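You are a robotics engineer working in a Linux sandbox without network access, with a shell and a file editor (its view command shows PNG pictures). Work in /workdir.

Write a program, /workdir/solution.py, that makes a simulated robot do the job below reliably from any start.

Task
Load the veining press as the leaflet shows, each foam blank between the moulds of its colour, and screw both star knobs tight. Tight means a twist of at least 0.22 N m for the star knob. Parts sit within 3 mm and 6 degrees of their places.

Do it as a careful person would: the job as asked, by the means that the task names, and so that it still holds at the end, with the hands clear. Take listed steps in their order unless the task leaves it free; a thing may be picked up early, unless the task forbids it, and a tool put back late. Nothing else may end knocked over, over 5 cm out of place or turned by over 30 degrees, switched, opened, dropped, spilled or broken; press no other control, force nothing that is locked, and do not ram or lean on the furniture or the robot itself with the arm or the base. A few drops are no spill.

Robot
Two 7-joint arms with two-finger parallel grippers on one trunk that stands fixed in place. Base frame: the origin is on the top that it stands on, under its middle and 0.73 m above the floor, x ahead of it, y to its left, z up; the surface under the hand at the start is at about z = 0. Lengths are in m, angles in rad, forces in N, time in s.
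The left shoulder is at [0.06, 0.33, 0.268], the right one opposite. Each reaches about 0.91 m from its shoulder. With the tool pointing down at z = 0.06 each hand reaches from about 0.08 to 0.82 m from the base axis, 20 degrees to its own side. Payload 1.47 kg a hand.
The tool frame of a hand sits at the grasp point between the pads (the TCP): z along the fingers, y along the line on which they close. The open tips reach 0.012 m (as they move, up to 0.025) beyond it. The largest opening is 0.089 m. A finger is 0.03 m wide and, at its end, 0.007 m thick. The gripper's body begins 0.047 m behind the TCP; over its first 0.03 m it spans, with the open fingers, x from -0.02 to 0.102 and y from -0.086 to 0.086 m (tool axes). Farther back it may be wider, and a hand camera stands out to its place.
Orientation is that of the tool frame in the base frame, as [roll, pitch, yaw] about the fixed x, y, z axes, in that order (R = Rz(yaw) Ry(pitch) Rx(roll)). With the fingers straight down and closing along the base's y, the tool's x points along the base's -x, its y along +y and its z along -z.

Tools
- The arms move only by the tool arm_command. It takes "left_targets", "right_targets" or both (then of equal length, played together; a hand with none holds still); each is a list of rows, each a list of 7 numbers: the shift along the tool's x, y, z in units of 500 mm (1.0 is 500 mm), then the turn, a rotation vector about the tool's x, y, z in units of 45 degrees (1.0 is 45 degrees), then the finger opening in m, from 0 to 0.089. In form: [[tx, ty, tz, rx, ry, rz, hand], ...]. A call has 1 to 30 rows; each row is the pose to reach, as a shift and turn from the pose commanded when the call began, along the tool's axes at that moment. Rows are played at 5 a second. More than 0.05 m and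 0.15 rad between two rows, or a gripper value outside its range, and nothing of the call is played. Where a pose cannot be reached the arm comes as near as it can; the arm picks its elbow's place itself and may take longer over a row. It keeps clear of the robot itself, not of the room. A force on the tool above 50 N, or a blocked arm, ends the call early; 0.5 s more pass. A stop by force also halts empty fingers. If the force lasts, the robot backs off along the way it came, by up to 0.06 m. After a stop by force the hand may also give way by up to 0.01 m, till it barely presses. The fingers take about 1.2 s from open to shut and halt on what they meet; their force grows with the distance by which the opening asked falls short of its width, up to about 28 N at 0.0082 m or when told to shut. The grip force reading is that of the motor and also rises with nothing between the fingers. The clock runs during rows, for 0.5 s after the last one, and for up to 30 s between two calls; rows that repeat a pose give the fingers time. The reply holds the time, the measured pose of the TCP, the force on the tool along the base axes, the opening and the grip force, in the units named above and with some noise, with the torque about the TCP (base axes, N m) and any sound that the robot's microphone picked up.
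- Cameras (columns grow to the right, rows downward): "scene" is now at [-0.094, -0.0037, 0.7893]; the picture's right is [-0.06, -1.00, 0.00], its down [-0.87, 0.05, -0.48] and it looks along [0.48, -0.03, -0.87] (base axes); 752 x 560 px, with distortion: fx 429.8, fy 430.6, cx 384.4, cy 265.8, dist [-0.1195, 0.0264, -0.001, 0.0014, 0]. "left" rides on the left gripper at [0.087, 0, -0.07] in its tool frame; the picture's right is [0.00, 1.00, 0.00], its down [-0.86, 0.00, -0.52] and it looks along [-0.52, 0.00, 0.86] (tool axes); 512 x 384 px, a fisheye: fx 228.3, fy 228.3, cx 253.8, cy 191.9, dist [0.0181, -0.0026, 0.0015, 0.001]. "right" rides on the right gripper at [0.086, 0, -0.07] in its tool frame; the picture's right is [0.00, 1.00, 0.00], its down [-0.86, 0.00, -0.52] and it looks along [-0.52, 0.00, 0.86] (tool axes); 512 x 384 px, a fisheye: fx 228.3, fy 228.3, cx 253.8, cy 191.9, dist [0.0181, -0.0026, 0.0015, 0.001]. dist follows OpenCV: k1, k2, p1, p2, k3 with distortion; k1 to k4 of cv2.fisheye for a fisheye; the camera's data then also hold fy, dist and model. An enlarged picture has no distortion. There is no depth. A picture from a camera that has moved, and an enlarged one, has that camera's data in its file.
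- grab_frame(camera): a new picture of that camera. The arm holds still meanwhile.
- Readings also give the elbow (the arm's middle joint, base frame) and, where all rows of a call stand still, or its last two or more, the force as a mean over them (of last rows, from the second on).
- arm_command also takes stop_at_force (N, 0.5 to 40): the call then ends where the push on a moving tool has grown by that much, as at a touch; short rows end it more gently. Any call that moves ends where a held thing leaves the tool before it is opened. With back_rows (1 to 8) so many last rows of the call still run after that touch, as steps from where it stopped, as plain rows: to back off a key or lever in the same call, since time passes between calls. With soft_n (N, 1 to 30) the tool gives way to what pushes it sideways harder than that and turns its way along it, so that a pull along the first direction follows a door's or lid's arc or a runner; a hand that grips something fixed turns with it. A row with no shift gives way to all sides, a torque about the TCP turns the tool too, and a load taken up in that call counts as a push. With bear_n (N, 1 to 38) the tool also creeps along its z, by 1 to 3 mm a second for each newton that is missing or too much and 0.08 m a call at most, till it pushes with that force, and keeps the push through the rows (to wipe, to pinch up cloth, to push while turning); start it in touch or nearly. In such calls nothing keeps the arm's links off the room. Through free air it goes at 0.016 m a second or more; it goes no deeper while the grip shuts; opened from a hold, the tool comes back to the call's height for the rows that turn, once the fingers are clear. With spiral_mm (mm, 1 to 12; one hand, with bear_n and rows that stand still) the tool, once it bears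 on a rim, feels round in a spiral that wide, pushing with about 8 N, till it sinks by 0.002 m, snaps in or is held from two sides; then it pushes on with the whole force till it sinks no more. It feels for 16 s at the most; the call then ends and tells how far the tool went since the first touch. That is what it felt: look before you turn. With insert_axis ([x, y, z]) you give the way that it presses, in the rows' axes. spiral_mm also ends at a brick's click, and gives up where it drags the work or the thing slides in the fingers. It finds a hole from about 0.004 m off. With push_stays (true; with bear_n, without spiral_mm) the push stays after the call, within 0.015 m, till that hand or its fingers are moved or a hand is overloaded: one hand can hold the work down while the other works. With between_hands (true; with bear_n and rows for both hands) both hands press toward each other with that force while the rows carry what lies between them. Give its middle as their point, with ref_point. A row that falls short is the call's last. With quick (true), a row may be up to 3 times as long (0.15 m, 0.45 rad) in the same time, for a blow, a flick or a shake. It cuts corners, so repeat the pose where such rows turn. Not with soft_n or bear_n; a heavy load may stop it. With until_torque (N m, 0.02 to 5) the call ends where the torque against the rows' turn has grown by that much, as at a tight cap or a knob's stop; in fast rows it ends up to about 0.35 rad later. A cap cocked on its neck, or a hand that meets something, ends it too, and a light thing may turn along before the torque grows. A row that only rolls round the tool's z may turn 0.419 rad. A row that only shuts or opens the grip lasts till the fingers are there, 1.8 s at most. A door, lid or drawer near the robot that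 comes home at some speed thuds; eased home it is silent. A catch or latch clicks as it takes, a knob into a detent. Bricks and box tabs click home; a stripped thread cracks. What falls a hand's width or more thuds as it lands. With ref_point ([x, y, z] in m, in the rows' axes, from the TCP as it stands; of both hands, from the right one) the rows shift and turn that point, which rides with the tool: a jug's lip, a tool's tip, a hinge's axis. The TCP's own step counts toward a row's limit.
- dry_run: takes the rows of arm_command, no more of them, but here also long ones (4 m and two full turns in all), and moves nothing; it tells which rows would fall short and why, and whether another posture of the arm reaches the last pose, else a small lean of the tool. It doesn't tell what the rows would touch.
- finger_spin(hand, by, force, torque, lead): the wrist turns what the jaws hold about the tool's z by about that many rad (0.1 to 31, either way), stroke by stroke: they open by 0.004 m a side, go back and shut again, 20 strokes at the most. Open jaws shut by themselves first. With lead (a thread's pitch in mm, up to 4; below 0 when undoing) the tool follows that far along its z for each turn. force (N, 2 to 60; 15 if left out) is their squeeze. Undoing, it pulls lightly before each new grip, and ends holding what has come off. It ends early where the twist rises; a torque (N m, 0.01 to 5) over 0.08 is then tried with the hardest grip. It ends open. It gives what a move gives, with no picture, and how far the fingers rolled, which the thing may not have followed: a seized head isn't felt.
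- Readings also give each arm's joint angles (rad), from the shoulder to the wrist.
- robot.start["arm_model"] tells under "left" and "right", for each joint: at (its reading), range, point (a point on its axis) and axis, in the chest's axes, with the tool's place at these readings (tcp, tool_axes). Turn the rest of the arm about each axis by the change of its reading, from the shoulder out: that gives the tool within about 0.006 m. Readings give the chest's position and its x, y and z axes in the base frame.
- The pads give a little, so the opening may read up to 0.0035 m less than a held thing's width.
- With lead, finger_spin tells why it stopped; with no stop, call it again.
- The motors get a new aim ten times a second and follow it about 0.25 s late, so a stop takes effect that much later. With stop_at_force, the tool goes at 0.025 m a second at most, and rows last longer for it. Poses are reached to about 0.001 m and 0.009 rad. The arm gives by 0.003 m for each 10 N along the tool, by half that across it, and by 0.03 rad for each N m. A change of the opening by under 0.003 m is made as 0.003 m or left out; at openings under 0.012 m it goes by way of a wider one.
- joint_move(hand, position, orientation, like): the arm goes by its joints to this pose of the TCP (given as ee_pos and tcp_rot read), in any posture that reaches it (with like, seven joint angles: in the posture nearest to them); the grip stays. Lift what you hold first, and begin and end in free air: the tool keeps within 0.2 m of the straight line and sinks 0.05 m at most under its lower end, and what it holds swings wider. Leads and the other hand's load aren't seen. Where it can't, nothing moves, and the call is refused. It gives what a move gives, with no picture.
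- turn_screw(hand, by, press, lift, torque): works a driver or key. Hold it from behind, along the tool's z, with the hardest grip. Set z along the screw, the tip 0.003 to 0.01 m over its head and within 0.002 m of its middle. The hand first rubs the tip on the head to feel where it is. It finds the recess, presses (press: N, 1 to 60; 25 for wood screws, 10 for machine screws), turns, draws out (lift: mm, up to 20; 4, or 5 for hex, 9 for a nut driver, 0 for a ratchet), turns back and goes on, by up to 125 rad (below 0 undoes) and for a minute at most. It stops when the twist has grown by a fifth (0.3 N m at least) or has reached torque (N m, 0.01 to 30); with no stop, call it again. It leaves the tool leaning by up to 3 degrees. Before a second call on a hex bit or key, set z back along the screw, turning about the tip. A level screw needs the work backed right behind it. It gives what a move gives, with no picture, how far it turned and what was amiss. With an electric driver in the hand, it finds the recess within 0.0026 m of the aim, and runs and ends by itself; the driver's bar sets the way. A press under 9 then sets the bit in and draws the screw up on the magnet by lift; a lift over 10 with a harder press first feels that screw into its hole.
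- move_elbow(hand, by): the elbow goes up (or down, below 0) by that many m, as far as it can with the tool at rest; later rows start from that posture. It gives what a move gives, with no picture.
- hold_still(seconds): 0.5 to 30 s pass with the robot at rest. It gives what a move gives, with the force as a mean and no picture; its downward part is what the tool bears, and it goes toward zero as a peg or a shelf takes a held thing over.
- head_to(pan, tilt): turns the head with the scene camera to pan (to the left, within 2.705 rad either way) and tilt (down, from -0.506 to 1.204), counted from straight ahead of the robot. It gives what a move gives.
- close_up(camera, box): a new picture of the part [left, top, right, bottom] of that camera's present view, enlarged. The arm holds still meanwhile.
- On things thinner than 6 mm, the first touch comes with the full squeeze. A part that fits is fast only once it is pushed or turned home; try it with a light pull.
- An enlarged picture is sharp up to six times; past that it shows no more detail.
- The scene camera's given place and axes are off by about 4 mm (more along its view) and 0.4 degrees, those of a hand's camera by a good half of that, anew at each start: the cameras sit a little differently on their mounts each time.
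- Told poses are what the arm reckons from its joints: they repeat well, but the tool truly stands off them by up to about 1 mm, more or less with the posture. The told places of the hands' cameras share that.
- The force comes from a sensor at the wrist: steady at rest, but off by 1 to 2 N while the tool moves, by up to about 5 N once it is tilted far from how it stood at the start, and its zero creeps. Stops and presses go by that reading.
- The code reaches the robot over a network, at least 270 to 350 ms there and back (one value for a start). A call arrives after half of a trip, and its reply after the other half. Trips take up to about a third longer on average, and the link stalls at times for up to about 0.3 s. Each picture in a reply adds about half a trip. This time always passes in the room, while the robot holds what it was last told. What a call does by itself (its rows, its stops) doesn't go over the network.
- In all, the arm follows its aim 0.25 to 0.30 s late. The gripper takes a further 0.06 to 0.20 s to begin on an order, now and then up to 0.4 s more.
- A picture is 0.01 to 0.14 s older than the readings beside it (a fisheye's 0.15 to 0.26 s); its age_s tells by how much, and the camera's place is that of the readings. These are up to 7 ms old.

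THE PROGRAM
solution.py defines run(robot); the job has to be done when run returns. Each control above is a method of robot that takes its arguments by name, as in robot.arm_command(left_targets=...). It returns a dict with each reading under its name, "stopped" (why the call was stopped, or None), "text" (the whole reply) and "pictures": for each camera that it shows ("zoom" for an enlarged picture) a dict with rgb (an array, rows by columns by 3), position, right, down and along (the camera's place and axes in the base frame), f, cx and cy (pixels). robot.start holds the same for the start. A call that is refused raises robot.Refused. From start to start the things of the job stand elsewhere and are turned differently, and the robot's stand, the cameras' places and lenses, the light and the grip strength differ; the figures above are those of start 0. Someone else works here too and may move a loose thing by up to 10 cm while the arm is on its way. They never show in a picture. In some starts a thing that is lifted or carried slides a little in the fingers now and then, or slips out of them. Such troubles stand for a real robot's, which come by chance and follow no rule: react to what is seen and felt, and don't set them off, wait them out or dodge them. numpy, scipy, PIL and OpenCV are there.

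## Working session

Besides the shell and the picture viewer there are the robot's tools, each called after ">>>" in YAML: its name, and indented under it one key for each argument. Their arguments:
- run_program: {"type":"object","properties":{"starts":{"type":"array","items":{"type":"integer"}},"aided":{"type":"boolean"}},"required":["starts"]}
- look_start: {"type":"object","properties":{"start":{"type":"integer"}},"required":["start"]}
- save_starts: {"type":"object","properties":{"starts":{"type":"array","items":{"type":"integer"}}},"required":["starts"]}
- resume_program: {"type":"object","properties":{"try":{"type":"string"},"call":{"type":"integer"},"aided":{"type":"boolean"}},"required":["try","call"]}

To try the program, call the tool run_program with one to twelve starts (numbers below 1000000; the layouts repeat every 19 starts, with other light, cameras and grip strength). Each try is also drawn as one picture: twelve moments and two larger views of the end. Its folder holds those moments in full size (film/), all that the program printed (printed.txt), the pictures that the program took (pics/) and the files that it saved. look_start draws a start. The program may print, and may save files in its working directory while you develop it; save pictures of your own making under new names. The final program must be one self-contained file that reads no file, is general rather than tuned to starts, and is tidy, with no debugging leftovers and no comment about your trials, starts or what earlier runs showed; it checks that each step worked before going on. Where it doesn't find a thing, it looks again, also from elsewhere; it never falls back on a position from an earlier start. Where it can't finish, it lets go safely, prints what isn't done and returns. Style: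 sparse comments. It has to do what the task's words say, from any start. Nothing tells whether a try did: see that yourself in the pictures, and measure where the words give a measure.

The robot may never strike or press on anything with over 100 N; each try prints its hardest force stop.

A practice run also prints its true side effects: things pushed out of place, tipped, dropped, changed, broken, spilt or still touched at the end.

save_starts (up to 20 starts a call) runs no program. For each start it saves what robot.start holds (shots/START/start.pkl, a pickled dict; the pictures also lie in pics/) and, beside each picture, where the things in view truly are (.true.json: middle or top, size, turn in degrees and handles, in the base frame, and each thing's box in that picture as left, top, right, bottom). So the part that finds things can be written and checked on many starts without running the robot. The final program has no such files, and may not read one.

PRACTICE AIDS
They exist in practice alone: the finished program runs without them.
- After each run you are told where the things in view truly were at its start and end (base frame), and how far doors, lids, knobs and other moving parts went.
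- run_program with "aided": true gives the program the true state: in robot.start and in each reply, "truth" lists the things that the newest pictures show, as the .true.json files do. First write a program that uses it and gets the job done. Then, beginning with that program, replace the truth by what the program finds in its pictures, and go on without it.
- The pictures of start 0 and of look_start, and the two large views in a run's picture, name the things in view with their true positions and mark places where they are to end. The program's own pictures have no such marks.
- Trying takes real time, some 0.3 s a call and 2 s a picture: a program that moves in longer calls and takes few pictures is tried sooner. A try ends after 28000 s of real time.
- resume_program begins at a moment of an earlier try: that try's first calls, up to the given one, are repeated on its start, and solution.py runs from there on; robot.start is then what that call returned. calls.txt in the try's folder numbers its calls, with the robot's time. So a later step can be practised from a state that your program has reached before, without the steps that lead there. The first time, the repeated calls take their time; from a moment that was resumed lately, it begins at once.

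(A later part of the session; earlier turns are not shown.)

View /tmp/o.png

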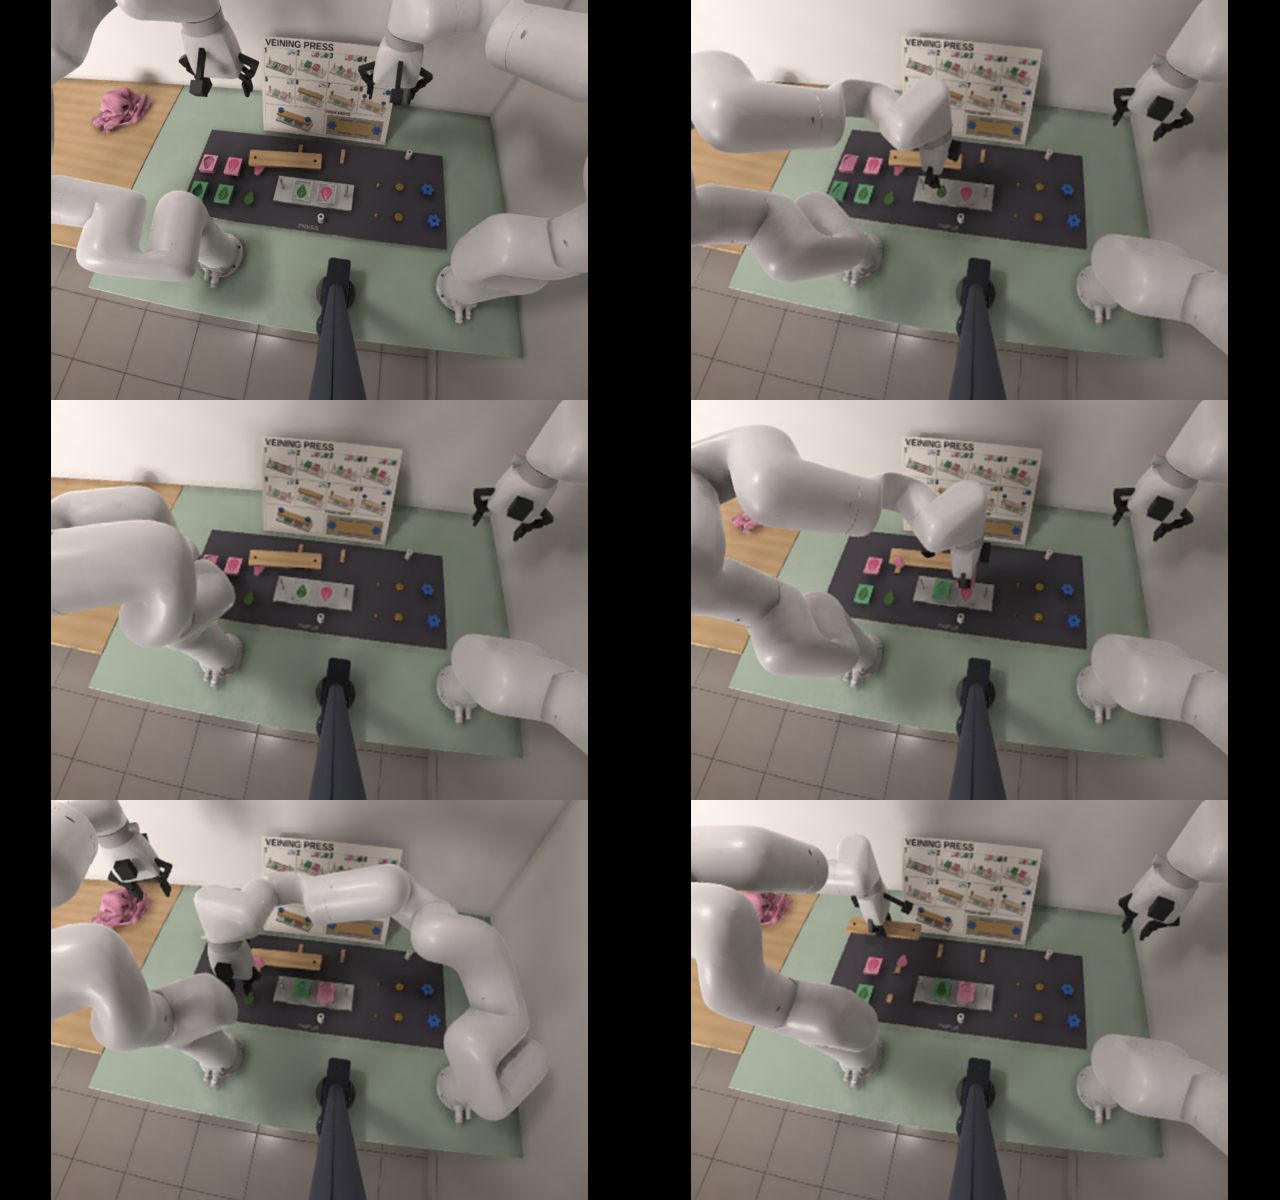

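```bash
cd /workdir && sed -n 1,420p src/e_task.py
```

```text
# ---------------------------------------------------------------- grasps

HOVER = 0.112
STEEPEST = 1.1


class Grasp:
    """The tool's pose on a part, the part's width there, and what speaks against it."""

    def __init__(self, tips, R, width, cost):
        self.width, self.cost = width * MM, cost
        self.T = pose(np.array(tips) * MM, R) @ pose((0, 0, -tip_depth(self.width)))


def pinches(name):
    """Where a part can be pinched: yaw, place along x, width, cost, sideways shifts, heights of the tips."""
    if 'mould' in name:
        heights = (7.5, 11, 2.5) if 'lower' in name else (9, 12.5, 2.5)
        return [(k * 90, 0, 58 if k % 2 else 48, 0, (0, 9, -9), heights) for k in range(4)]
    if 'blank' in name:
        x, width = (-6.4, 29) if 'leaf' in name else (7.5, 33)
        return [(k * 90, *((0, 44.8, 5) if k % 2 else (x, width, 0)), (0,), (-2.2,)) for k in range(4)]
    if name == 'bar':
        return [(k * 90, 0, 52, 0, (0, 15, -15, 30, -30, 45, -45, 70, -70, 98, -98), (2.5,)) for k in (1, 3)]
    if name == 'knob':
        return [(k * 30, 0, 39 if k % 2 else 34.5, 3 * (k % 2), (0, 5, -5), (7, 2.5)) for k in range(12)]
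    if name == 'sleeve':
        return [(k * 30, 0, 18, 0, (0, 3.5, -3.5, 7, -7), (14, 2.5)) for k in range(12)]
    return [(k * 30, 0, 24, 0, (0,), (-0.8, 1.0)) for k in range(12)]


@functools.cache
def grasps(shape):
    found, top = [], shape.size[2] / MM
    pitches = range(-165, 181, 15) if top > 15 else (0, 15, -15) if top > 10 else range(-90, 91, 15)
    for (yaw, x, width, cost, shifts, heights), pitch in itertools.product(pinches(shape.name), pitches):
        R = turn(2, math.radians(yaw))
        along, corner = math.cos(math.radians(pitch)), 16 * abs(math.sin(math.radians(pitch)))
        reach = 2 * (top < 10 and pitch != 0)
        if abs(along) < 0.3 or reach:
            levels = [top / 2]
        else:
            levels = [h + corner for h in heights] if along > 0 else [top - heights[-1] - corner]
        for shift, (rank, z) in itertools.product(shifts, enumerate(levels)):
            if z < top - 2 or len(levels) == 1 or rank == len(levels) - 1:
                axes = R @ DOWN @ turn(1, math.radians(pitch))
                found.append(Grasp(R @ (shift, 0, z) + (x, 0, 0) + reach * axes[:, 2], axes, width,
                                   cost + 7 * abs(shift) * MM / shape.radius + 1.2 * rank + reach))
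    # Off a bare floor, only the corners of the pads get hold of a blank.
    pitches = (12, -12, 25, -25, 40, -40) if 'blank' in shape.name else ()
    for (yaw, x, width, cost, *_), pitch, z in itertools.product(pinches(shape.name), pitches, (0.4, -2)):
        axes = turn(2, math.radians(yaw)) @ DOWN @ turn(1, math.radians(pitch))
        tips = (x, 0, z + 2 * abs(axes[2, 0])) + 14 * np.sign(axes[2, 0]) * axes[:, 0]
        found.append(Grasp(tips, axes, width, cost + 1 + z / 5))
    # A blank that stands on edge is taken by its faces.
    for out, side, depth in itertools.product(lift(circle(1, n=12), 0), (UP, -UP), (5, 9) * ('blank' in shape.name)):
        rim = shape.points[(shape.points @ out).argmax(), :2] / MM
        found.append(Grasp((*rim, 1) - depth * out, np.column_stack([np.cross(out, side), side, -out]), 2, 8 - depth / 4))
    return found


def lean(T):
    return math.acos(min(1.0, -T[2, 2]))


def lean_cost(T):
    return 6 * lean(T)


def cramped(point):
    """How much too near a place is to the arms' feet."""
    return 0.6 * (max(0.0, 0.27 - norm(abs(point[:2]) - SHOULDER[:2])) + max(0.0, 0.22 - point[0]))


def variants(shape, T):
    """The poses in which a part looks the same."""
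    period = shape.period or math.pi / 6
    return [T @ pose(R=turn(2, k * period)) for k in range(round(2 * math.pi / period))]


def nearest_variant(shape, T, like):
    yaw = yaw_of(inverse(T) @ like)
    return T @ pose(R=turn(2, yaw - wrap(yaw, shape.period) if shape.period else yaw))


Plan = namedtuple('Plan', 'cost arm thing grasp opening joints goal goals steepest')


class Handler:
    """Takes parts up and lays them down."""

    def __init__(self, robot):
        self.rig = Rig(robot)
        self.failed, self.tried, self.source, self.disturbed = [], [], None, False

    def surroundings(self, thing=None, floor=0.0):
        """The solids round a part: those that a hand may touch from above, and those to keep off."""
        solids = [TABLE] + self.rig.board.solids() + self.rig.obstacles(thing)
        level = max(BOARD_TOP, floor) + 0.0012
        return [s for s in solids if s.top < level], [s for s in solids if s.top >= level]

    def hand_gap(self, T, opening, solids):
        floors, walls = solids
        points = carry(T, hand_points(opening))
        if clearance(points, floors) < 0.0002:
            return 0.0
        studs = carry(inverse(T) @ self.rig.base.T, STUD_POINTS)
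        return min(clearance(points, walls, 0.008), clearance(studs, BODY_SOLIDS) - 0.005)

    def rate(self, arm, T, openings, solids):
        """The cost of bringing the hand down to a pose, with the posture and the opening for it."""
        options = [(np.inf, None)]
        for rank, opening in enumerate(openings):
            gap = self.hand_gap(T, opening, solids)
            options += [(3 * (1 - gap / 0.008) ** 2 + 0.4 * rank ** 2, opening)] * int(gap > 0.0008)
        cost, opening = min(options, key=first)
        if opening:
            joints, strained = arm.posture(T)
            if joints is not None:
                high = arm.posture(shifted(T, (HOVER + 0.04 - T[2, 3]) * UP), joints)[0]
                if high is not None and abs(high - joints).max() < 0.9:
                    return cost + strained + 0.3 * strain(high) + lean_cost(T), joints, opening
        return np.inf, None, None

    def landing(self, arm, hold, width, goals, steepest, solids, known):
        """The cheapest of the goals for a part that is held so, and its cost."""
        best, slant = (np.inf, None), 0.3 if width > 0.005 else 0.7
        for goal in goals:
            T = goal @ hold
            key = arm.name, width, T.round(3).tobytes()
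            if lean(T) < steepest and abs(T[2, 1]) < slant and lean_cost(T) < best[0]:
                if key not in known:
                    known[key] = self.rate(arm, T, [width + 0.006], solids)[0]
                best = min(best, (known[key], goal), key=first)
        return best

    def covered(self, thing):
        return any(clearance(thing.points, t.shadows()) < min(-0.002, clearance(t.points, thing.shadows()))
                   for t in self.rig.loose if t is not thing)

    def plan(self, thing, goals, arms, steepest):
        """The best way for one of the arms to take a thing and to lay it in one of the goal poses."""
        if self.covered(thing) or thing.misses >= 3:
            return None
        solids, there = self.surroundings(thing, thing.points[:, 2].min()), self.surroundings(thing)
        best, known, options = None, {}, []
        ups = np.array([goal[2, :3] for goal in goals])
        spares = MM * np.array([9, 5] if thing.shape.size[2] < 0.006 else [14, 9, 5])
        for arm, grasp in itertools.product(arms, grasps(thing.shape)):
            T, least = thing.T @ grasp.T, math.acos(min(1.0, (-ups @ grasp.T[:3, 2]).max()))
            if lean(T) < STEEPEST and abs(T[2, 1]) < 0.7 and least < steepest:
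                cost = grasp.cost + 4 * max(0.0, arm.side * (T[1, 3] - self.rig.base.T[1, 3]) + 0.05)
                cost += 2 * self.failed.count((arm, grasp)) + 6 * abs(T[2, 1])
                cost += 0.4 * norm(spin_of(T[:3, :3] @ arm.aim[:3, :3].T))
                options.append((cost + lean_cost(T) + 6 * least, cost, arm, grasp, T))
        for bound, cost, arm, grasp, T in sorted(options, key=first):
            if best and bound >= best.cost:
                break
            more, joints, opening = self.rate(arm, T, grasp.width + spares, solids)
            if cost + more < (best.cost if best else np.inf):
                last, goal = self.landing(arm, grasp.T, grasp.width, goals, steepest, there, known)
                if cost + more + last < (best.cost if best else np.inf):
                    best = Plan(cost + more + last, arm, thing, grasp, opening, joints, goal, goals, steepest)
        return best

    def above(self, arm, T, height=HOVER):
        """The pose over T at which the hand and its load are that high."""
        points = hand_points(arm.opening)
        if arm.held:
            points = np.concatenate([points, carry(arm.held.T, arm.held.shape.corners)])
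        return shifted(T, (height - carry(T, points)[:, 2].min()) * UP)

    def rise(self, arm):
        T = self.above(arm, arm.aim)
        if T[2, 3] > arm.aim[2, 3] + 0.002:
            arm.move(T, step=0.016)

    def approach(self, plan):
        """Brings the open hand over the thing and looks closely; returns the plan as it stands after that."""
        rig, arm, thing = self.rig, plan.arm, plan.thing
        rig.park(arm.other)
        for _ in range(3):
            self.failed.append((arm, plan.grasp))
            arm.travel(self.above(arm, thing.T @ plan.grasp.T), plan.joints)
            self.failed.pop()
            arm.grip(plan.opening)
            if not rig.inspect(arm, thing):
                raise Trouble(f'the {thing.shape.name} is not where it was')
            plan = self.plan(thing, plan.goals, [arm], plan.steepest)
            if not plan:
                raise Trouble(f'the {thing.shape.name} cannot be taken as planned')
            T = thing.T @ plan.grasp.T
            if norm(spin_of(T[:3, :3] @ arm.aim[:3, :3].T)) < 0.35 and norm((T - arm.aim)[:2, 3]) < 0.03:
                break
        else:
            arm.travel(self.above(arm, T), plan.joints)
        arm.grip(plan.opening)
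        return plan

    def feel_floor(self, arm, T, width):
        """Touches the floor near the pose T, and leaves the tips room to sink as they shut to the width."""
        free = arm.reading('wrist_force')[2]
        arm.move(shifted(T, -0.004 * UP), guard=3, gently=0.026)
        sink = tip_depth(width) - tip_depth(arm.width) + GIVE * max(0.0, arm.reading('wrist_force')[2] - free)
        if sink > 0.0007:
            arm.move(shifted(arm.aim, (sink - 0.0004) * UP))

    def pick(self, plan):
        plan = self.approach(plan)
        rig, arm, thing, width = self.rig, plan.arm, plan.thing, plan.grasp.width
        name, T = thing.shape.name, thing.T @ plan.grasp.T
        self.failed.append((arm, plan.grasp))
        thing.misses += 1
        self.disturbed |= thing in rig.strays()
        entry = shifted(T, 0.025 * (UP - T[:3, 1] * T[2, 1]))
        arm.move(self.above(arm, entry, HOVER - 0.015))
        blocked = abs(T[2, 1]) > 0.04 and arm.move(entry, guard=5)
        hand = carry(T, hand_points(width))
        scant = 'blank' in name and hand[:, 2].min() > thing.middle[2] - 0.0015
        low = clearance(hand, self.surroundings(thing, thing.points[:, 2].min())[0]) < 0.0015
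        if (low or scant) and not blocked:
            self.feel_floor(arm, T, width)
        elif not blocked:
            arm.move(T, guard=5, gently=0.02)
        if arm.tool[2, 3] > T[2, 3] + 0.0035:
            raise Trouble(f'the fingers met something over the {name}')
        arm.grip(width - (0.0045 if 'blank' in name else 0.012), 0.003 if low or 'blank' in name else WIDEST)
        if abs(arm.width - width) > (0.006 if name == 'knob' else 0.003) or arm.reading('finger_force') < 3:
            arm.grip(plan.opening)
            raise Trouble(f'the fingers missed the {name}')
        rig.loose.remove(thing)
        rig.reconsider(thing.shape)
        self.source = thing.T
        arm.held, arm.held_width = Thing(thing.shape, inverse(arm.tool) @ thing.T), arm.width
        self.rise(arm)
        self.failed.pop()
        return plan

    def measure_hold(self, arm):
        """Measures how the part lies in the fingers."""
        held, tool = arm.held, arm.tool
        shape, before = held.shape, tool @ held.T
        if shape.radius > 0.1:
            shots = [arm.look(carry(before, (0, y * MM, 0.012)), 0.045) for y in STUDS]
        else:
            shots = [arm.look(carry(before, shape.middle), shape.radius + 0.01)]
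        arm.check_hold()
        axes, best = tool[:3, :3], (0, None)
        slides = itertools.product((0, -0.005, 0.005), (0, 0.004, 0.008), (0, -0.2, 0.2))
        for x, z, pitch in sorted(slides, key=np.count_nonzero):
            guess = tool @ pose((x, 0, z + 0.02), turn(1, pitch)) @ pose((0, 0, -0.02)) @ held.T
            T, found, share = refine(shots, shape, guess, [0.004, 0.0015, 0.004, 0.01, 0.12, 0.03], 3 * MM, axes=axes)
            best = max(best, (found * (share > 0.1), T), key=first)
            if best[0] > 0.85:
                break
        found, T = best
        if found < 0.72:
            raise Trouble(f'the {shape.name} does not show in the fingers')
        tilt = np.cross(T[:3, 2], before[:3, 2])
        if norm(tilt) < 0.04 and shape.radius < 0.1:
            guess = lying(shape, carry(T, shape.middle), spin(tilt) @ T[:3, :3])
            T = refine(shots, shape, guess, [0.004, 0.0015, 0.002, 0.002, 0.004, 0.03], 1.5 * MM, axes=axes)[0]
        held.T = inverse(tool) @ T
        return found

    def release(self, arm):
        thing, arm.held = Thing(arm.held.shape, arm.tool @ arm.held.T), None
        self.rig.last_seen[thing.shape.name] = thing.middle
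        arm.grip(arm.held_width + 0.007)
        self.rise(arm)
        return thing

    def spots(self, shape, near, but=None):
        """A few free and level places for a part, near a point."""
        rig, solids, options = self.rig, self.rig.obstacles(but), []
        long = shape.radius > 0.1
        radius, spine = (0.03, np.outer(np.arange(-4, 5) * 0.026, (0, 1, 0))) if long else (shape.radius, np.zeros((1, 3)))
        for x, y in itertools.product(np.arange(0.15, rig.board.T[0, 3] + 0.14, 0.02), np.arange(-0.42, 0.45, 0.02)):
            point = np.array([x, y + rig.board.T[1, 3], 0.008])
            gap = clearance(point + spine, solids, 0.06 + radius) - radius
            rim = lift(circle(radius, n=4), 0)
            grounds = {rig.ground(point + p) for p in np.concatenate([spine[0] + rim, spine[-1] + rim])}
            if gap > 0.012 and len(grounds) == 1:
                options.append((gap - 0.08 * norm(point - near) - cramped(point), point * (1, 1, 0) + grounds.pop() * UP))
        chosen = []
        for _, point in sorted(options, key=lambda option: -option[0]):
            if len(chosen) < 5 and all(norm(point - other) > 0.08 for other in chosen):
                chosen.append(point)
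        return chosen

    def resting(self, thing, but=None):
        """Lists of poses for a part at free places: first upright, then otherwise, at last as it now leans."""
        shape = thing.shape
        yaws = np.arange(0, 2 * math.pi, math.pi if shape.radius > 0.1 else math.pi / 6)
        spots = self.spots(shape, thing.middle, but)

        def rank(R):
            return round(abs(R[2, 2]) if shape.flip else R[2, 2])

        groups = [list(turns) for _, turns in itertools.groupby(shape.rests, rank)]
        for turns in groups + [[turn(2, -yaw_of(thing.T)) @ thing.T[:3, :3]]] if spots else ():
            yield [lying(shape, spot + (standing(shape, R) + 0.003) * UP, turn(2, yaw) @ R)
                   for R in turns for spot in spots for yaw in yaws]

    def lay_down(self, arm, goal):
        T = goal @ inverse(arm.held.T)
        arm.travel(self.above(arm, T), arm.posture(T)[0])
        with suppress(Trouble):
            self.measure_hold(arm)
        if not arm.held:
            raise Trouble('a part slipped out')
        T = goal @ inverse(arm.held.T)
        arm.move(self.above(arm, T, HOVER - 0.015))
        arm.move(self.above(arm, T, carry(goal, arm.held.shape.corners)[:, 2].min() - 0.007), guard=4, gently=0.01)
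        thing = self.release(arm)
        self.rig.enter(Thing(thing.shape, shifted(thing.T, (goal[2, 3] - 0.003 - thing.T[2, 3]) * UP)))

    def put_aside(self, arm):
        """Lays down what the hand holds, at a free place or else where it came from."""
        for goals in self.resting(Thing(arm.held.shape, arm.tool @ arm.held.T)):
            goal = self.landing(arm, inverse(arm.held.T), arm.held_width, goals, STEEPEST, self.surroundings(), {})[1]
            if goal is not None:
                with suppress(Trouble):
                    self.lay_down(arm, goal)
            if not arm.held:
                return
        self.lay_down(arm, shifted(self.source, 0.003 * UP))

    def shift(self, thing):
        """Moves a part to a free place, as near to upright as one grasp allows; returns whether it could."""
        for goals in self.resting(thing, thing):
            plan = self.plan(thing, goals, self.rig.arms.values(), STEEPEST)
            if plan:
                plan = self.pick(plan)
                self.lay_down(plan.arm, plan.goal)
                return True
        return False

    def slides(self, thing):
        """The level shifts that take a part into more open room, best first."""
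        rig, points = self.rig, thing.points + 0.0015 * UP
        solids = [s for s in rig.obstacles(thing) + rig.board.solids() if s.top > points[:, 2].min()]
        around, options = rig.obstacles(thing), []

        def merit(by):
            gaps = clearances((points + by) * (1, 1, 0), around, 0.04)
            return 0.5 * gaps.min() + gaps.mean() - cramped(thing.middle + by) - 0.03 * norm(by)

        least, now = min(clearance(points, solids) - MM, 2 * MM), merit(np.zeros(3))
        for way in lift(circle(0.01, n=16), 0):
            for by in np.outer(range(1, 14), way):
                if clearance(points + by, solids) < least:
                    break
                if len({rig.ground(p + by) for p in points[::8]} | {rig.ground(thing.middle)}) == 1:
                    options.append((now - merit(by), by))
        return [by for loss, by in sorted(options, key=first) if loss < -0.002]

    def plan_drag(self, thing):
        """An arm, its pose and posture with the shut fingertips on a part, and a shift; None where there is none."""
        bottom, top = np.percentile(thing.points[:, 2], (0, 100))
        solids, own, hands = self.surroundings(thing, min(bottom, 0.024)), thing.solids(), []
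        for arm, k, pitch in itertools.product(self.rig.arms.values(), range(12), (0, 0.45, -0.45)):
            R = turn(2, k * math.pi / 6) @ DOWN @ turn(1, pitch)
            T = pose((*thing.middle[:2], top + MM), R) @ pose((0.016 * np.sign(R[2, 0].round(3)), 0, -tip_depth(0)))
            while T[2, 3] > bottom + 0.025 and clearance(carry(T, finger_points(MM, 1)), own) > 1.5 * MM:
                T = shifted(T, -MM * UP)
            cost, joints, _ = self.rate(arm, T, [MM], solids)
            hands += [(cost, arm, T, joints)] * int(cost < np.inf)
        sink = (thing.middle[2] - bottom) * UP * ('blank' in thing.shape.name)
        for by, (_, arm, T, joints) in itertools.product(self.slides(thing)[:30], sorted(hands, key=first)[:16]):
            way = (shifted(T, share * by - sink) for share in np.linspace(1, 0.1, 10))
            if all(self.hand_gap(V, MM, ([], solids[1])) > 0.0008 for V in way):
                last = arm.posture(shifted(T, by), joints)[0]
                if last is not None and abs(last - joints).max() < 0.9:
                    return arm, T, joints, by

    def drag(self, thing):
        """Slides a part into the open under the fingertips; returns whether it could."""
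        rig, plan = self.rig, not self.covered(thing) and self.plan_drag(thing)
        if plan:
            rig.visit(thing, plan[0])
            plan = self.plan_drag(thing)
        if not plan:
            return False
        arm, T, joints, by = plan
        rig.park(arm.other)
        arm.travel(self.above(arm, T), joints)
        arm.grip(0.0)
        self.disturbed = True
        arm.move(shifted(T, -0.007 * UP), guard=3, gently=0.03)
        if arm.tool[2, 3] > T[2, 3] + 0.004:
            raise Trouble(f'the fingers met something over the {thing.shape.name}')
        start, end = arm.aim, shifted(arm.aim, by)
        arm.play([arm.row(partway(start, end, max(0.0, share))) for share in np.linspace(-0.1, 1, 28)], end, bear_n=4)
        thing.T = shifted(thing.T, 0.95 * (arm.tool - start)[:3, 3] * (1, 1, 0))
        thing.views = thing.misses = 0
        self.rise(arm)
        arm.grip(0.05)
        return True

    def loosen(self, seat):
        """Counts a seated mould as loose again, so that it can be moved out of the way."""
        self.rig.loose.append(self.rig.placed(seat))
        self.rig.unseat(seat)
        return True

    def hinders(self, neighbour, thing, goals):
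        self.rig.loose.remove(neighbour)
        plan = self.plan(thing, goals, self.rig.arms.values(), STEEPEST)
        self.rig.loose.append(neighbour)
        return plan is not None

    def free(self, thing, goals):
        """Makes a part easier to take: moves it or, if it is hemmed in, a neighbour."""
        rig = self.rig
        gaps = {t: clearance(thing.points, t.shadows(), 0.06) for t in rig.loose if t is not thing}
        near = sorted((t for t in gaps if gaps[t] < 0.06), key=gaps.get)
        unseen = [t for t in [thing] + near if not t.views and gaps.get(t, 0) < 0.025 and not self.covered(t)]
        if unseen:
```

```bash
cd /workdir && sed -n 421,830p src/e_task.py
```

```text
            return rig.visit(max(unseen, key=lambda t: t.shape.radius))
        ways = [(self.shift, t) for t in [thing] + [t for t in near if self.hinders(t, thing, goals)]]
        ways += [(way, t) for t in [thing] + near for way in (self.shift, self.drag) if (way, t) not in ways]
        empty = {s: rig.placed(s) for s in rig.seated if 'lower' in s.name and all(t.on is not s for t in rig.seated)}
        ways += [(self.loosen, s) for s, mould in empty.items()
                 if clearance(thing.points, mould.shadows()) < 0.015 and not self.covered(mould)]
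        for way, t in sorted(ways, key=lambda option: self.tried.count((option[0], option[1].shape)) // 2):
            self.tried.append((way, t.shape))
            if way(t):
                if t in near:
                    thing.views = thing.misses = 0
                return
            self.tried.pop()
        rig.forget(thing)
        raise Trouble(f'the {thing.shape.name} cannot be taken')


# ---------------------------------------------------------------- the job

KNOB_DOWN = 0.061
STAR, STROKE = math.pi / 3, 4 * math.pi / 3
SINK = 1.25 * MM * STROKE / (2 * math.pi)
YIELDING, SPIRAL = dict(bear_n=5, soft_n=1), dict(bear_n=8, spiral_mm=3)
PATIENCE = 1500  # s for one step
TWIST = 0.37  # N m, well over the 0.22 asked for


class Seat:
    """A place in the press: its pose on the base, and the height at which a part enters it."""

    def __init__(self, name, y, z, mouth, on=None):
        self.name, self.shape, self.on = name, SHAPES[name], on
        self.T, self.mouth = pose((0, y * MM, z * MM)), mouth * MM
        self.on_stud = self.mouth >= STUD_TOP - MM

    def hidden(self, filled):
        """Whether a mould or a blank is out of sight when those seats are filled."""
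        return any(s.name == 'bar' or ('upper' in s.name and s is not self and s.on in (self, self.on)) for s in filled)


def leaflet():
    lower = {kind: Seat(f'lower {kind} mould', y, 12, 17) for kind, y in POCKETS.items()}
    return [*lower.values(),
            *(Seat(f'{kind} blank', y, 23, 30, lower[kind]) for kind, y in POCKETS.items()),
            *(Seat(f'upper {kind} mould', y, 25, 30, lower[kind]) for kind, y in POCKETS.items()),
            *(Seat('sleeve', y, 12, 79) for y in STUDS), Seat('bar', 0, 44, 79),
            *(Seat('washer', y, 56, 79) for y in STUDS), *(Seat('knob', y, 69, 79) for y in STUDS)]


class Job(Handler):
    def __init__(self, robot):
        super().__init__(robot)
        self.seats, self.tight = leaflet(), []

    def seat_pose(self, seat):
        """Where the part is to lie, in the base's frame."""
        if seat.on:
            return self.rig.seated[seat.on].T @ inverse(seat.on.T) @ seat.T
        return seat.T

    def aim_at(self, arm, seat):
        """The tool pose that puts the held part on its seat."""
        goal = nearest_variant(seat.shape, self.rig.base.T @ self.seat_pose(seat), arm.tool @ arm.held.T)
        return goal @ inverse(arm.held.T)

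    def measure_mould(self, seat, shots):
        """Measures the lower mould that a blank or an upper mould goes into."""
        rig, mould = self.rig, self.rig.seated[seat.on]
        T, found, share = refine(shots, mould.shape, rig.base.T @ mould.T, [0.002, 0.002, 3e-4, 0.002, 0.002, 0.03],
                                 2 * MM, rig.base.solids())
        if share > 0.5 and found < 0.45:
            raise Trouble(f'the {seat.on.name} does not show in its pocket')
        if share > 0.5 and found > 0.75:
            mould.T = level(inverse(rig.base.T) @ T)
        return found, share

    def slide_down(self, arm, seat, T):
        """Takes a part down its stud to the tool pose T; it may catch where the thread ends."""
        end = T[2, 3] - (0.004 if seat.name == 'knob' else 0.001)
        arm.move(shifted(T, (end - T[2, 3]) * UP), guard=5, gently=0.006)
        if seat.T[2, 3] < THREAD_END and arm.tool[2, 3] > end + 0.008:
            arm.bear(bear_n=8, spiral_mm=1.5)
            arm.move(shifted(arm.aim, min(0.0, end - arm.aim[2, 3]) * UP), guard=5, gently=0.006)

    def insert(self, arm, seat, goal):
        """Lowers the held part on to its seat and lets go."""
        rig = self.rig
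        aside = np.array([math.copysign(0.085, arm.aim[0, 3] - goal[0, 3]) * (seat.name == 'bar'), 0, 0])
        T = goal @ inverse(arm.held.T)
        arm.travel(shifted(self.above(arm, T), aside), arm.posture(T)[0])
        depth = seat.mouth - seat.T[2, 3]
        for attempt in range(6):
            self.measure_hold(arm)
            mouth = carry(rig.base.T, seat.T[:3, 3] * (1, 1, 0) + seat.mouth * UP)
            shots = rig.measure_base(arm, mouth - 0.02 * UP * seat.on_stud if seat.name != 'bar' else None)
            if seat.on:
                self.measure_mould(seat, shots[1:])
            T = self.aim_at(arm, seat)
            arm.move(shifted(T, (arm.aim[2, 3] - T[2, 3]) * UP))
            if attempt == 0 and not seat.on_stud:
                arm.move(shifted(T, (depth + 0.018) * UP), guard=6)
                continue
            if 'blank' in seat.name:
                arm.move(self.above(arm, T, mouth[2] + 0.0012), guard=4, gently=0.004)
                break
            entered = depth - 0.0045 if seat.on_stud else 0.002
            arm.move(shifted(T, (depth - 0.006 if seat.on_stud else -0.0015) * UP), guard=4, gently=0.011)
            for way in [YIELDING] * 2 * seat.on_stud + [SPIRAL] * (attempt >= 2 + seat.on_stud):
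                if arm.tool[2, 3] - T[2, 3] > entered:
                    arm.bear(**way)
                    T = shifted(arm.aim, (T[2, 3] - arm.aim[2, 3]) * UP)
            if arm.tool[2, 3] - T[2, 3] < entered:
                if seat.on_stud:
                    self.slide_down(arm, seat, T)
                break
            arm.move(shifted(arm.aim, (T[2, 3] + depth + 0.022 - arm.aim[2, 3]) * UP))
            if seat.name == 'bar':
                arm.move(shifted(arm.aim, aside))
        else:
            raise Trouble(f'the {seat.name} does not go in')
        self.release(arm)

    def view_seat(self, arm, seat):
        """The pose, on the base, of the part on a seat; None where none shows there."""
        rig, shape = self.rig, seat.shape
        known = rig.seated.get(seat)
        expected = rig.seated[seat] = known or Thing(shape, self.seat_pose(seat))
        try:
            middle = carry(rig.base.T, expected.middle)
            shot = rig.measure_base(arm, middle if shape.radius < 0.1 else None, shape.radius + 0.015)[-1]
        finally:
            del rig.seated[seat]
            others = rig.blockers()
            rig.seated.update({seat: known} if known else {})
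        want = rig.base.T @ expected.T
        if 'upper' in seat.name:
            others = [s for s in others if s.top > want[2, 3] + 0.012]
        if 'blank' in seat.name:
            if not filled(shot, rig.placed(seat.on), [s for t in rig.loose for s in t.solids()]):
                return None
        guesses = [want]
        if seat.name == 'knob':
            guesses = [want @ pose((0, 0, z), turn(2, k * math.pi / 18)) for k in range(6) for z in (0, -0.004, 0.004)]
        T, found, share = max((refine([shot], shape, G, [0.003, 0.003, 0.004, 0.05, 0.05, 0.1], 3 * MM, others)
                               for G in guesses), key=lambda r: r[1])
        coloured = (known and 'lower' in seat.name) or colour_miss(shot, shape, T) < 0.3
        if found > 0.65 and share > 0.3 and coloured:
            return inverse(rig.base.T) @ T

    def check_seat(self, arm, seat, views=(None, 1.6, -2.6)):
        """Looks whether the seat holds its part as it should, and enters it in the list if so."""
        rig, want = self.rig, self.seat_pose(seat)
        for turned in views:
            if turned is not None:
                rig.view_from(arm, carry(rig.base.T, want[:3, 3]), 0.17, turned)
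            T = self.view_seat(arm, seat)
            if T is not None:
                error = inverse(want) @ T
                straight = error[2, 2] > 0.996 and (abs(yaw_of(error)) < 0.08 or seat.shape.period < 1.1)
                if straight and norm(error[:2, 3]) < 0.0025 and abs(error[2, 3]) < 0.003:
                    T[2, 3] = T[2, 3] if seat.on_stud else want[2, 3]
                    rig.seated[seat] = Thing(seat.shape, level(T))
                    return True
        return False

    def landed(self, seat, place, views):
        """Whether a missing part lies on its seat; lying amiss there, it may hide the base."""
        try:
            return self.check_seat(self.rig.nearer_arm(place), seat, views)
        except Moved:
            self.rig.relocate_base()
            return False

    def find(self, seat):
        """Accounts for a missing part, which may lie on this seat or under another part."""
        rig = self.rig
        place = carry(rig.base.T, seat.T[:3, 3])
        if norm((rig.last_seen.get(seat.name, place + 1) - place)[:2]) < 0.03 and self.landed(seat, place, (0,)):
            return
        rig.recover(seat.name)
        there = [t for t in rig.loose if t.shape is seat.shape and norm(t.T[:3, 3] - place) < 0.006]
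        if there or rig.missing(seat.name) > 0:
            rig.loose = [t for t in rig.loose if t not in there]
            if self.landed(seat, place, (0, 1.6)):
                return
            rig.loose += there
        if rig.missing(seat.name) > 0:
            lids = [t for t in rig.loose if t.shape.radius > 1.3 * seat.shape.radius and t.middle[2] > 0.017]
            if not any(self.shift(t) for t in sorted(lids, key=lambda t: -t.shape.radius)):
                rig.reconsider(seat.shape)
                raise Trouble(f'the {seat.name} is nowhere to be seen')

    def nudge(self, blank, seat):
        """Shoves a blank that has caught on the rim of its cavity in between the fingers; returns whether it tried."""
        rig = self.rig
        goal = rig.base.T @ self.seat_pose(seat) @ pose((seat.mouth - seat.T[2, 3]) * UP)
        off = inverse(goal) @ blank.T
        caught = norm(off[:2, 3]) < 0.012 and abs(yaw_of(off)) < 0.45 and blank.points[:, 2].min() < goal[2, 3] - 0.0015
        if not caught or self.tried.count(seat) >= 6:
            return False
        if not blank.views:
            rig.visit(blank)
            return True
        here, solids, options = goal @ level(shifted(off, -off[2, 3] * UP)), self.surroundings(blank, goal[2, 3]), []
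        for arm, (yaw, x, width, *_) in itertools.product(rig.arms.values(), pinches(seat.name)):
            grasp = Grasp((x, 0, 0.6), turn(2, math.radians(yaw)) @ DOWN, width, 0)
            cost, joints, opening = self.rate(arm, here @ grasp.T, grasp.width + np.array([0.009, 0.005]), solids)
            cost += 3 * self.tried.count(width) - 2000 * abs(off[:3, 3] @ grasp.T[:3, 1])
            options.append((cost, arm, grasp, joints, opening, width))
        _, arm, grasp, joints, opening, width = min(options, key=first)
        if joints is None:
            return False
        self.tried += [seat, width]
        self.disturbed = True
        rig.forget(blank)
        rig.park(arm.other)
        arm.travel(self.above(arm, here @ grasp.T), joints)
        arm.grip(opening)
        self.feel_floor(arm, here @ grasp.T, grasp.width)
        arm.grip(grasp.width - 0.0045, 0.003)
        end = goal @ grasp.T
        arm.move(shifted(end, (arm.aim - end)[2, 3] * UP), guard=5, gently=0.02)
        arm.grip(grasp.width + 0.005)
        self.rise(arm)
        return True

    def fill(self, seat):
        """Takes one step toward having the part on its seat."""
        rig = self.rig
        strays = sorted(rig.strays(), key=lambda t: -t.middle[2])
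        for stray in (t for t in strays if t.shape is not seat.shape):
            return self.free(stray, next(self.resting(stray, stray), []))
        things = strays or [t for t in rig.loose if t.shape is seat.shape]
        if not things or (rig.missing(seat.name) > 0 and seat.name in rig.last_seen):
            return self.find(seat)
        drop = 0.015 if 'blank' in seat.name else 0.005 if seat.name == 'washer' else 0.002
        goals = variants(seat.shape, shifted(rig.base.T @ self.seat_pose(seat), drop * UP))
        if 'blank' in seat.name and self.nudge(things[0], seat):
            return
        plans = [self.plan(t, goals, rig.arms.values(), 0.55) for t in things]
        if not any(plans):
            return self.free(things[0], goals)
        plan = self.pick(min(filter(None, plans), key=lambda p: p.cost))
        self.insert(plan.arm, seat, plan.goal)
        if not self.check_seat(plan.arm, seat):
            raise Trouble(f'the {seat.name} does not sit right')
        del rig.last_seen[seat.name]
        self.tried = []

    def audit(self):
        """Looks again at the moulds and blanks, which a hand or a falling part may have upset."""
        rig = self.rig
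        for seat in self.seats[4:6] + self.seats[:4]:
            if seat in rig.seated and not seat.hidden(rig.seated):
                if not self.check_seat(rig.nearer_arm(rig.base.middle), seat, (0, 1.6, -2.6)):
                    rig.unseat(seat)
                    rig.recover(seat.name)
        self.disturbed = False

    def advance(self, seats):
        """Takes one step toward having all these seats filled."""
        rig = self.rig
        seat = next((s for s in seats if s not in rig.seated), None)
        if seat is None or (self.disturbed and rig.missing(seat.name) <= 0 and not rig.strays()):
            self.audit()
        else:
            self.fill(seat)

    def load(self, seats):
        self.persist(f'placing the {seats[-1].name}', lambda: self.advance(seats),
                     lambda: all(s in self.rig.seated for s in seats) and not self.disturbed)

    def measure_knob(self, arm, seat):
        knob, T = self.rig.seated[seat], self.view_seat(arm, seat)
        if T is None:
            if knob.T[2, 3] > seat.T[2, 3] - 0.002 and not self.check_seat(arm, seat, (1.6, -2.6)):
                self.rig.unseat(seat)
            raise Trouble('a knob does not show on its stud')
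        knob.T = nearest_variant(knob.shape, level(T), knob.T)

    def reach_knob(self, arm, seat):
        """Brings the open fingers round a knob, with the wrist turned back for a stroke."""
        rig, knob = self.rig, self.rig.seated[seat]
        rig.park(arm.other)
        holds = [Grasp((0, 0, 7), turn(2, k * STAR) @ DOWN, 34.5, 0).T for k in range(6)]
        postures = [arm.posture(rig.base.T @ knob.T @ hold, centred=True) for hold in holds]
        (joints, cost), hold = min(zip(postures, holds), key=lambda option: option[0][1])
        if joints is None:
            raise Trouble('a knob is out of reach')
        hold = hold @ pose(R=turn(2, -STROKE / 2))
        arm.travel(self.above(arm, rig.base.T @ knob.T @ hold), joints - np.eye(7)[6] * arm.side * STROKE / 2)
        arm.grip(0.05)
        self.measure_knob(arm, seat)
        T = rig.base.T @ knob.T @ hold
        arm.move(self.above(arm, T, HOVER - 0.005))
        if arm.move(T, guard=5):
            raise Trouble('the fingers met something over a knob')

    def run_down(self, arm, knob):
        """Turns a knob stroke by stroke; returns whether it came to a stop."""
        strokes = (knob.T[2, 3] - KNOB_DOWN) / SINK
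        for stroke in range(round(strokes) + 3):
            if abs(arm.width - 0.034) > 0.004:
                raise Trouble('the fingers missed a knob')
            start = arm.aim
            stopped = arm.roll(STROKE, 0.4 if stroke < strokes - 2 else 0.2, 0.0012, until_torque=0.12)
            turned = wrap(yaw_of(inverse(start) @ arm.aim) - STROKE / 2) + STROKE / 2
            sunk = min(SINK * turned / STROKE, max(0.0, knob.T[2, 3] - KNOB_DOWN))
            knob.T = knob.T @ pose(-sunk * UP, turn(2, -turned))
            back = round(turned / STAR) * STAR
            if back > 0:
                arm.roll(-back, 0.4, sunk - (start[2, 3] - arm.aim[2, 3]), [0.05], [0.05, 0.0])
            if stopped:
                return True
        return False

    def tighten(self, arm, idle):
        """Turns on in small steps; returns whether the twist that tells a tight knob was felt."""
        for step in range(26):
            arm.roll(0.045, 0.4, after=[0.0] * 2)
            if step >= 8 and arm.reading('moment')[2] - idle < 0.1:
                break
            if arm.reading('moment')[2] - idle > TWIST:
                arm.play([arm.row(arm.aim)] * 3, arm.aim)
                if arm.reading('moment')[2] - idle > 0.9 * TWIST:
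                    return True
        return False

    def screw(self, seat):
        """Screws a knob down and tight, and sees that it then sits on its washer."""
        if seat not in self.rig.seated:
            return self.fill(seat)
        arm, knob = self.rig.arms['left'], self.rig.seated[seat]
        self.reach_knob(arm, seat)
        idle = arm.reading('moment')[2]
        arm.grip(0.0)
        tight = self.run_down(arm, knob) and self.tighten(arm, idle)
        arm.grip(0.05)
        self.rise(arm)
        self.measure_knob(arm, seat)
        if tight and knob.T[2, 3] > KNOB_DOWN + 0.0018:
            raise Trouble('a knob has stuck short of its washer')
        if tight:
            self.tight.append(seat)

    def regroup(self, doubt_base=False):
        """Gets both hands empty and clear after a step has failed."""
        rig, self.disturbed = self.rig, True
        for arm in rig.arms.values():
            arm.aim = arm.tool
            if not arm.held and arm.reading('finger_force') > 2:
                arm.grip(arm.width + 0.012)
            self.rise(arm)
            if arm.held:
                self.put_aside(arm)
        if doubt_base and rig.surveyed:
            rig.relocate_base()

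    def persist(self, what, step, done, tries=36):
        """Repeats a step until it is done, within so many tries and a limit of time."""
        troubled = doubt_base = False
        deadline = self.rig.state['time_s'] + PATIENCE
        for attempt in range(1, tries + 1):
            try:
                if troubled:
                    self.regroup(doubt_base)
                    troubled = doubt_base = False
                if not done():
                    step()
                if done():
                    return
            except (Trouble, ValueError) as trouble:
                print(f'{what}: {trouble}')
                troubled, doubt_base = True, doubt_base or isinstance(trouble, Moved) or attempt % 5 == 0
            if self.rig.state['time_s'] > deadline:
                break
        raise Trouble(what)

    def work(self):
        rig = self.rig
        self.persist('finding the press', rig.survey, lambda: rig.surveyed, 4)
        for count in range(len(self.seats)):
            self.load(self.seats[:count + 1])
        for seat in (self.seats[-2], self.seats[-1], self.seats[-2]):
            count = self.tight.count(seat)
            self.persist('screwing a knob', lambda: self.screw(seat), lambda: self.tight.count(seat) > count, 16)

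    def finish(self):
        """Leaves the hands empty and clear, and tells what is not done."""
        for _ in range(3):
            with suppress(Trouble):
                self.regroup()
        for arm in self.rig.arms.values():
            with suppress(Trouble):
                self.rig.park(arm)
        left = [f'placing the {seat.name}' for seat in self.seats if seat not in self.rig.seated]
        left += ['tightening a knob' for seat in self.seats[-2:] if seat not in self.tight]
        print('Not done: ' + ', '.join(left) if left else 'The press is loaded and both knobs are tight.')


def run(robot):
    job = Job(robot)
    try:
        job.work()
    except Exception as trouble:
        print('Gave up', trouble)
    job.finish()
```

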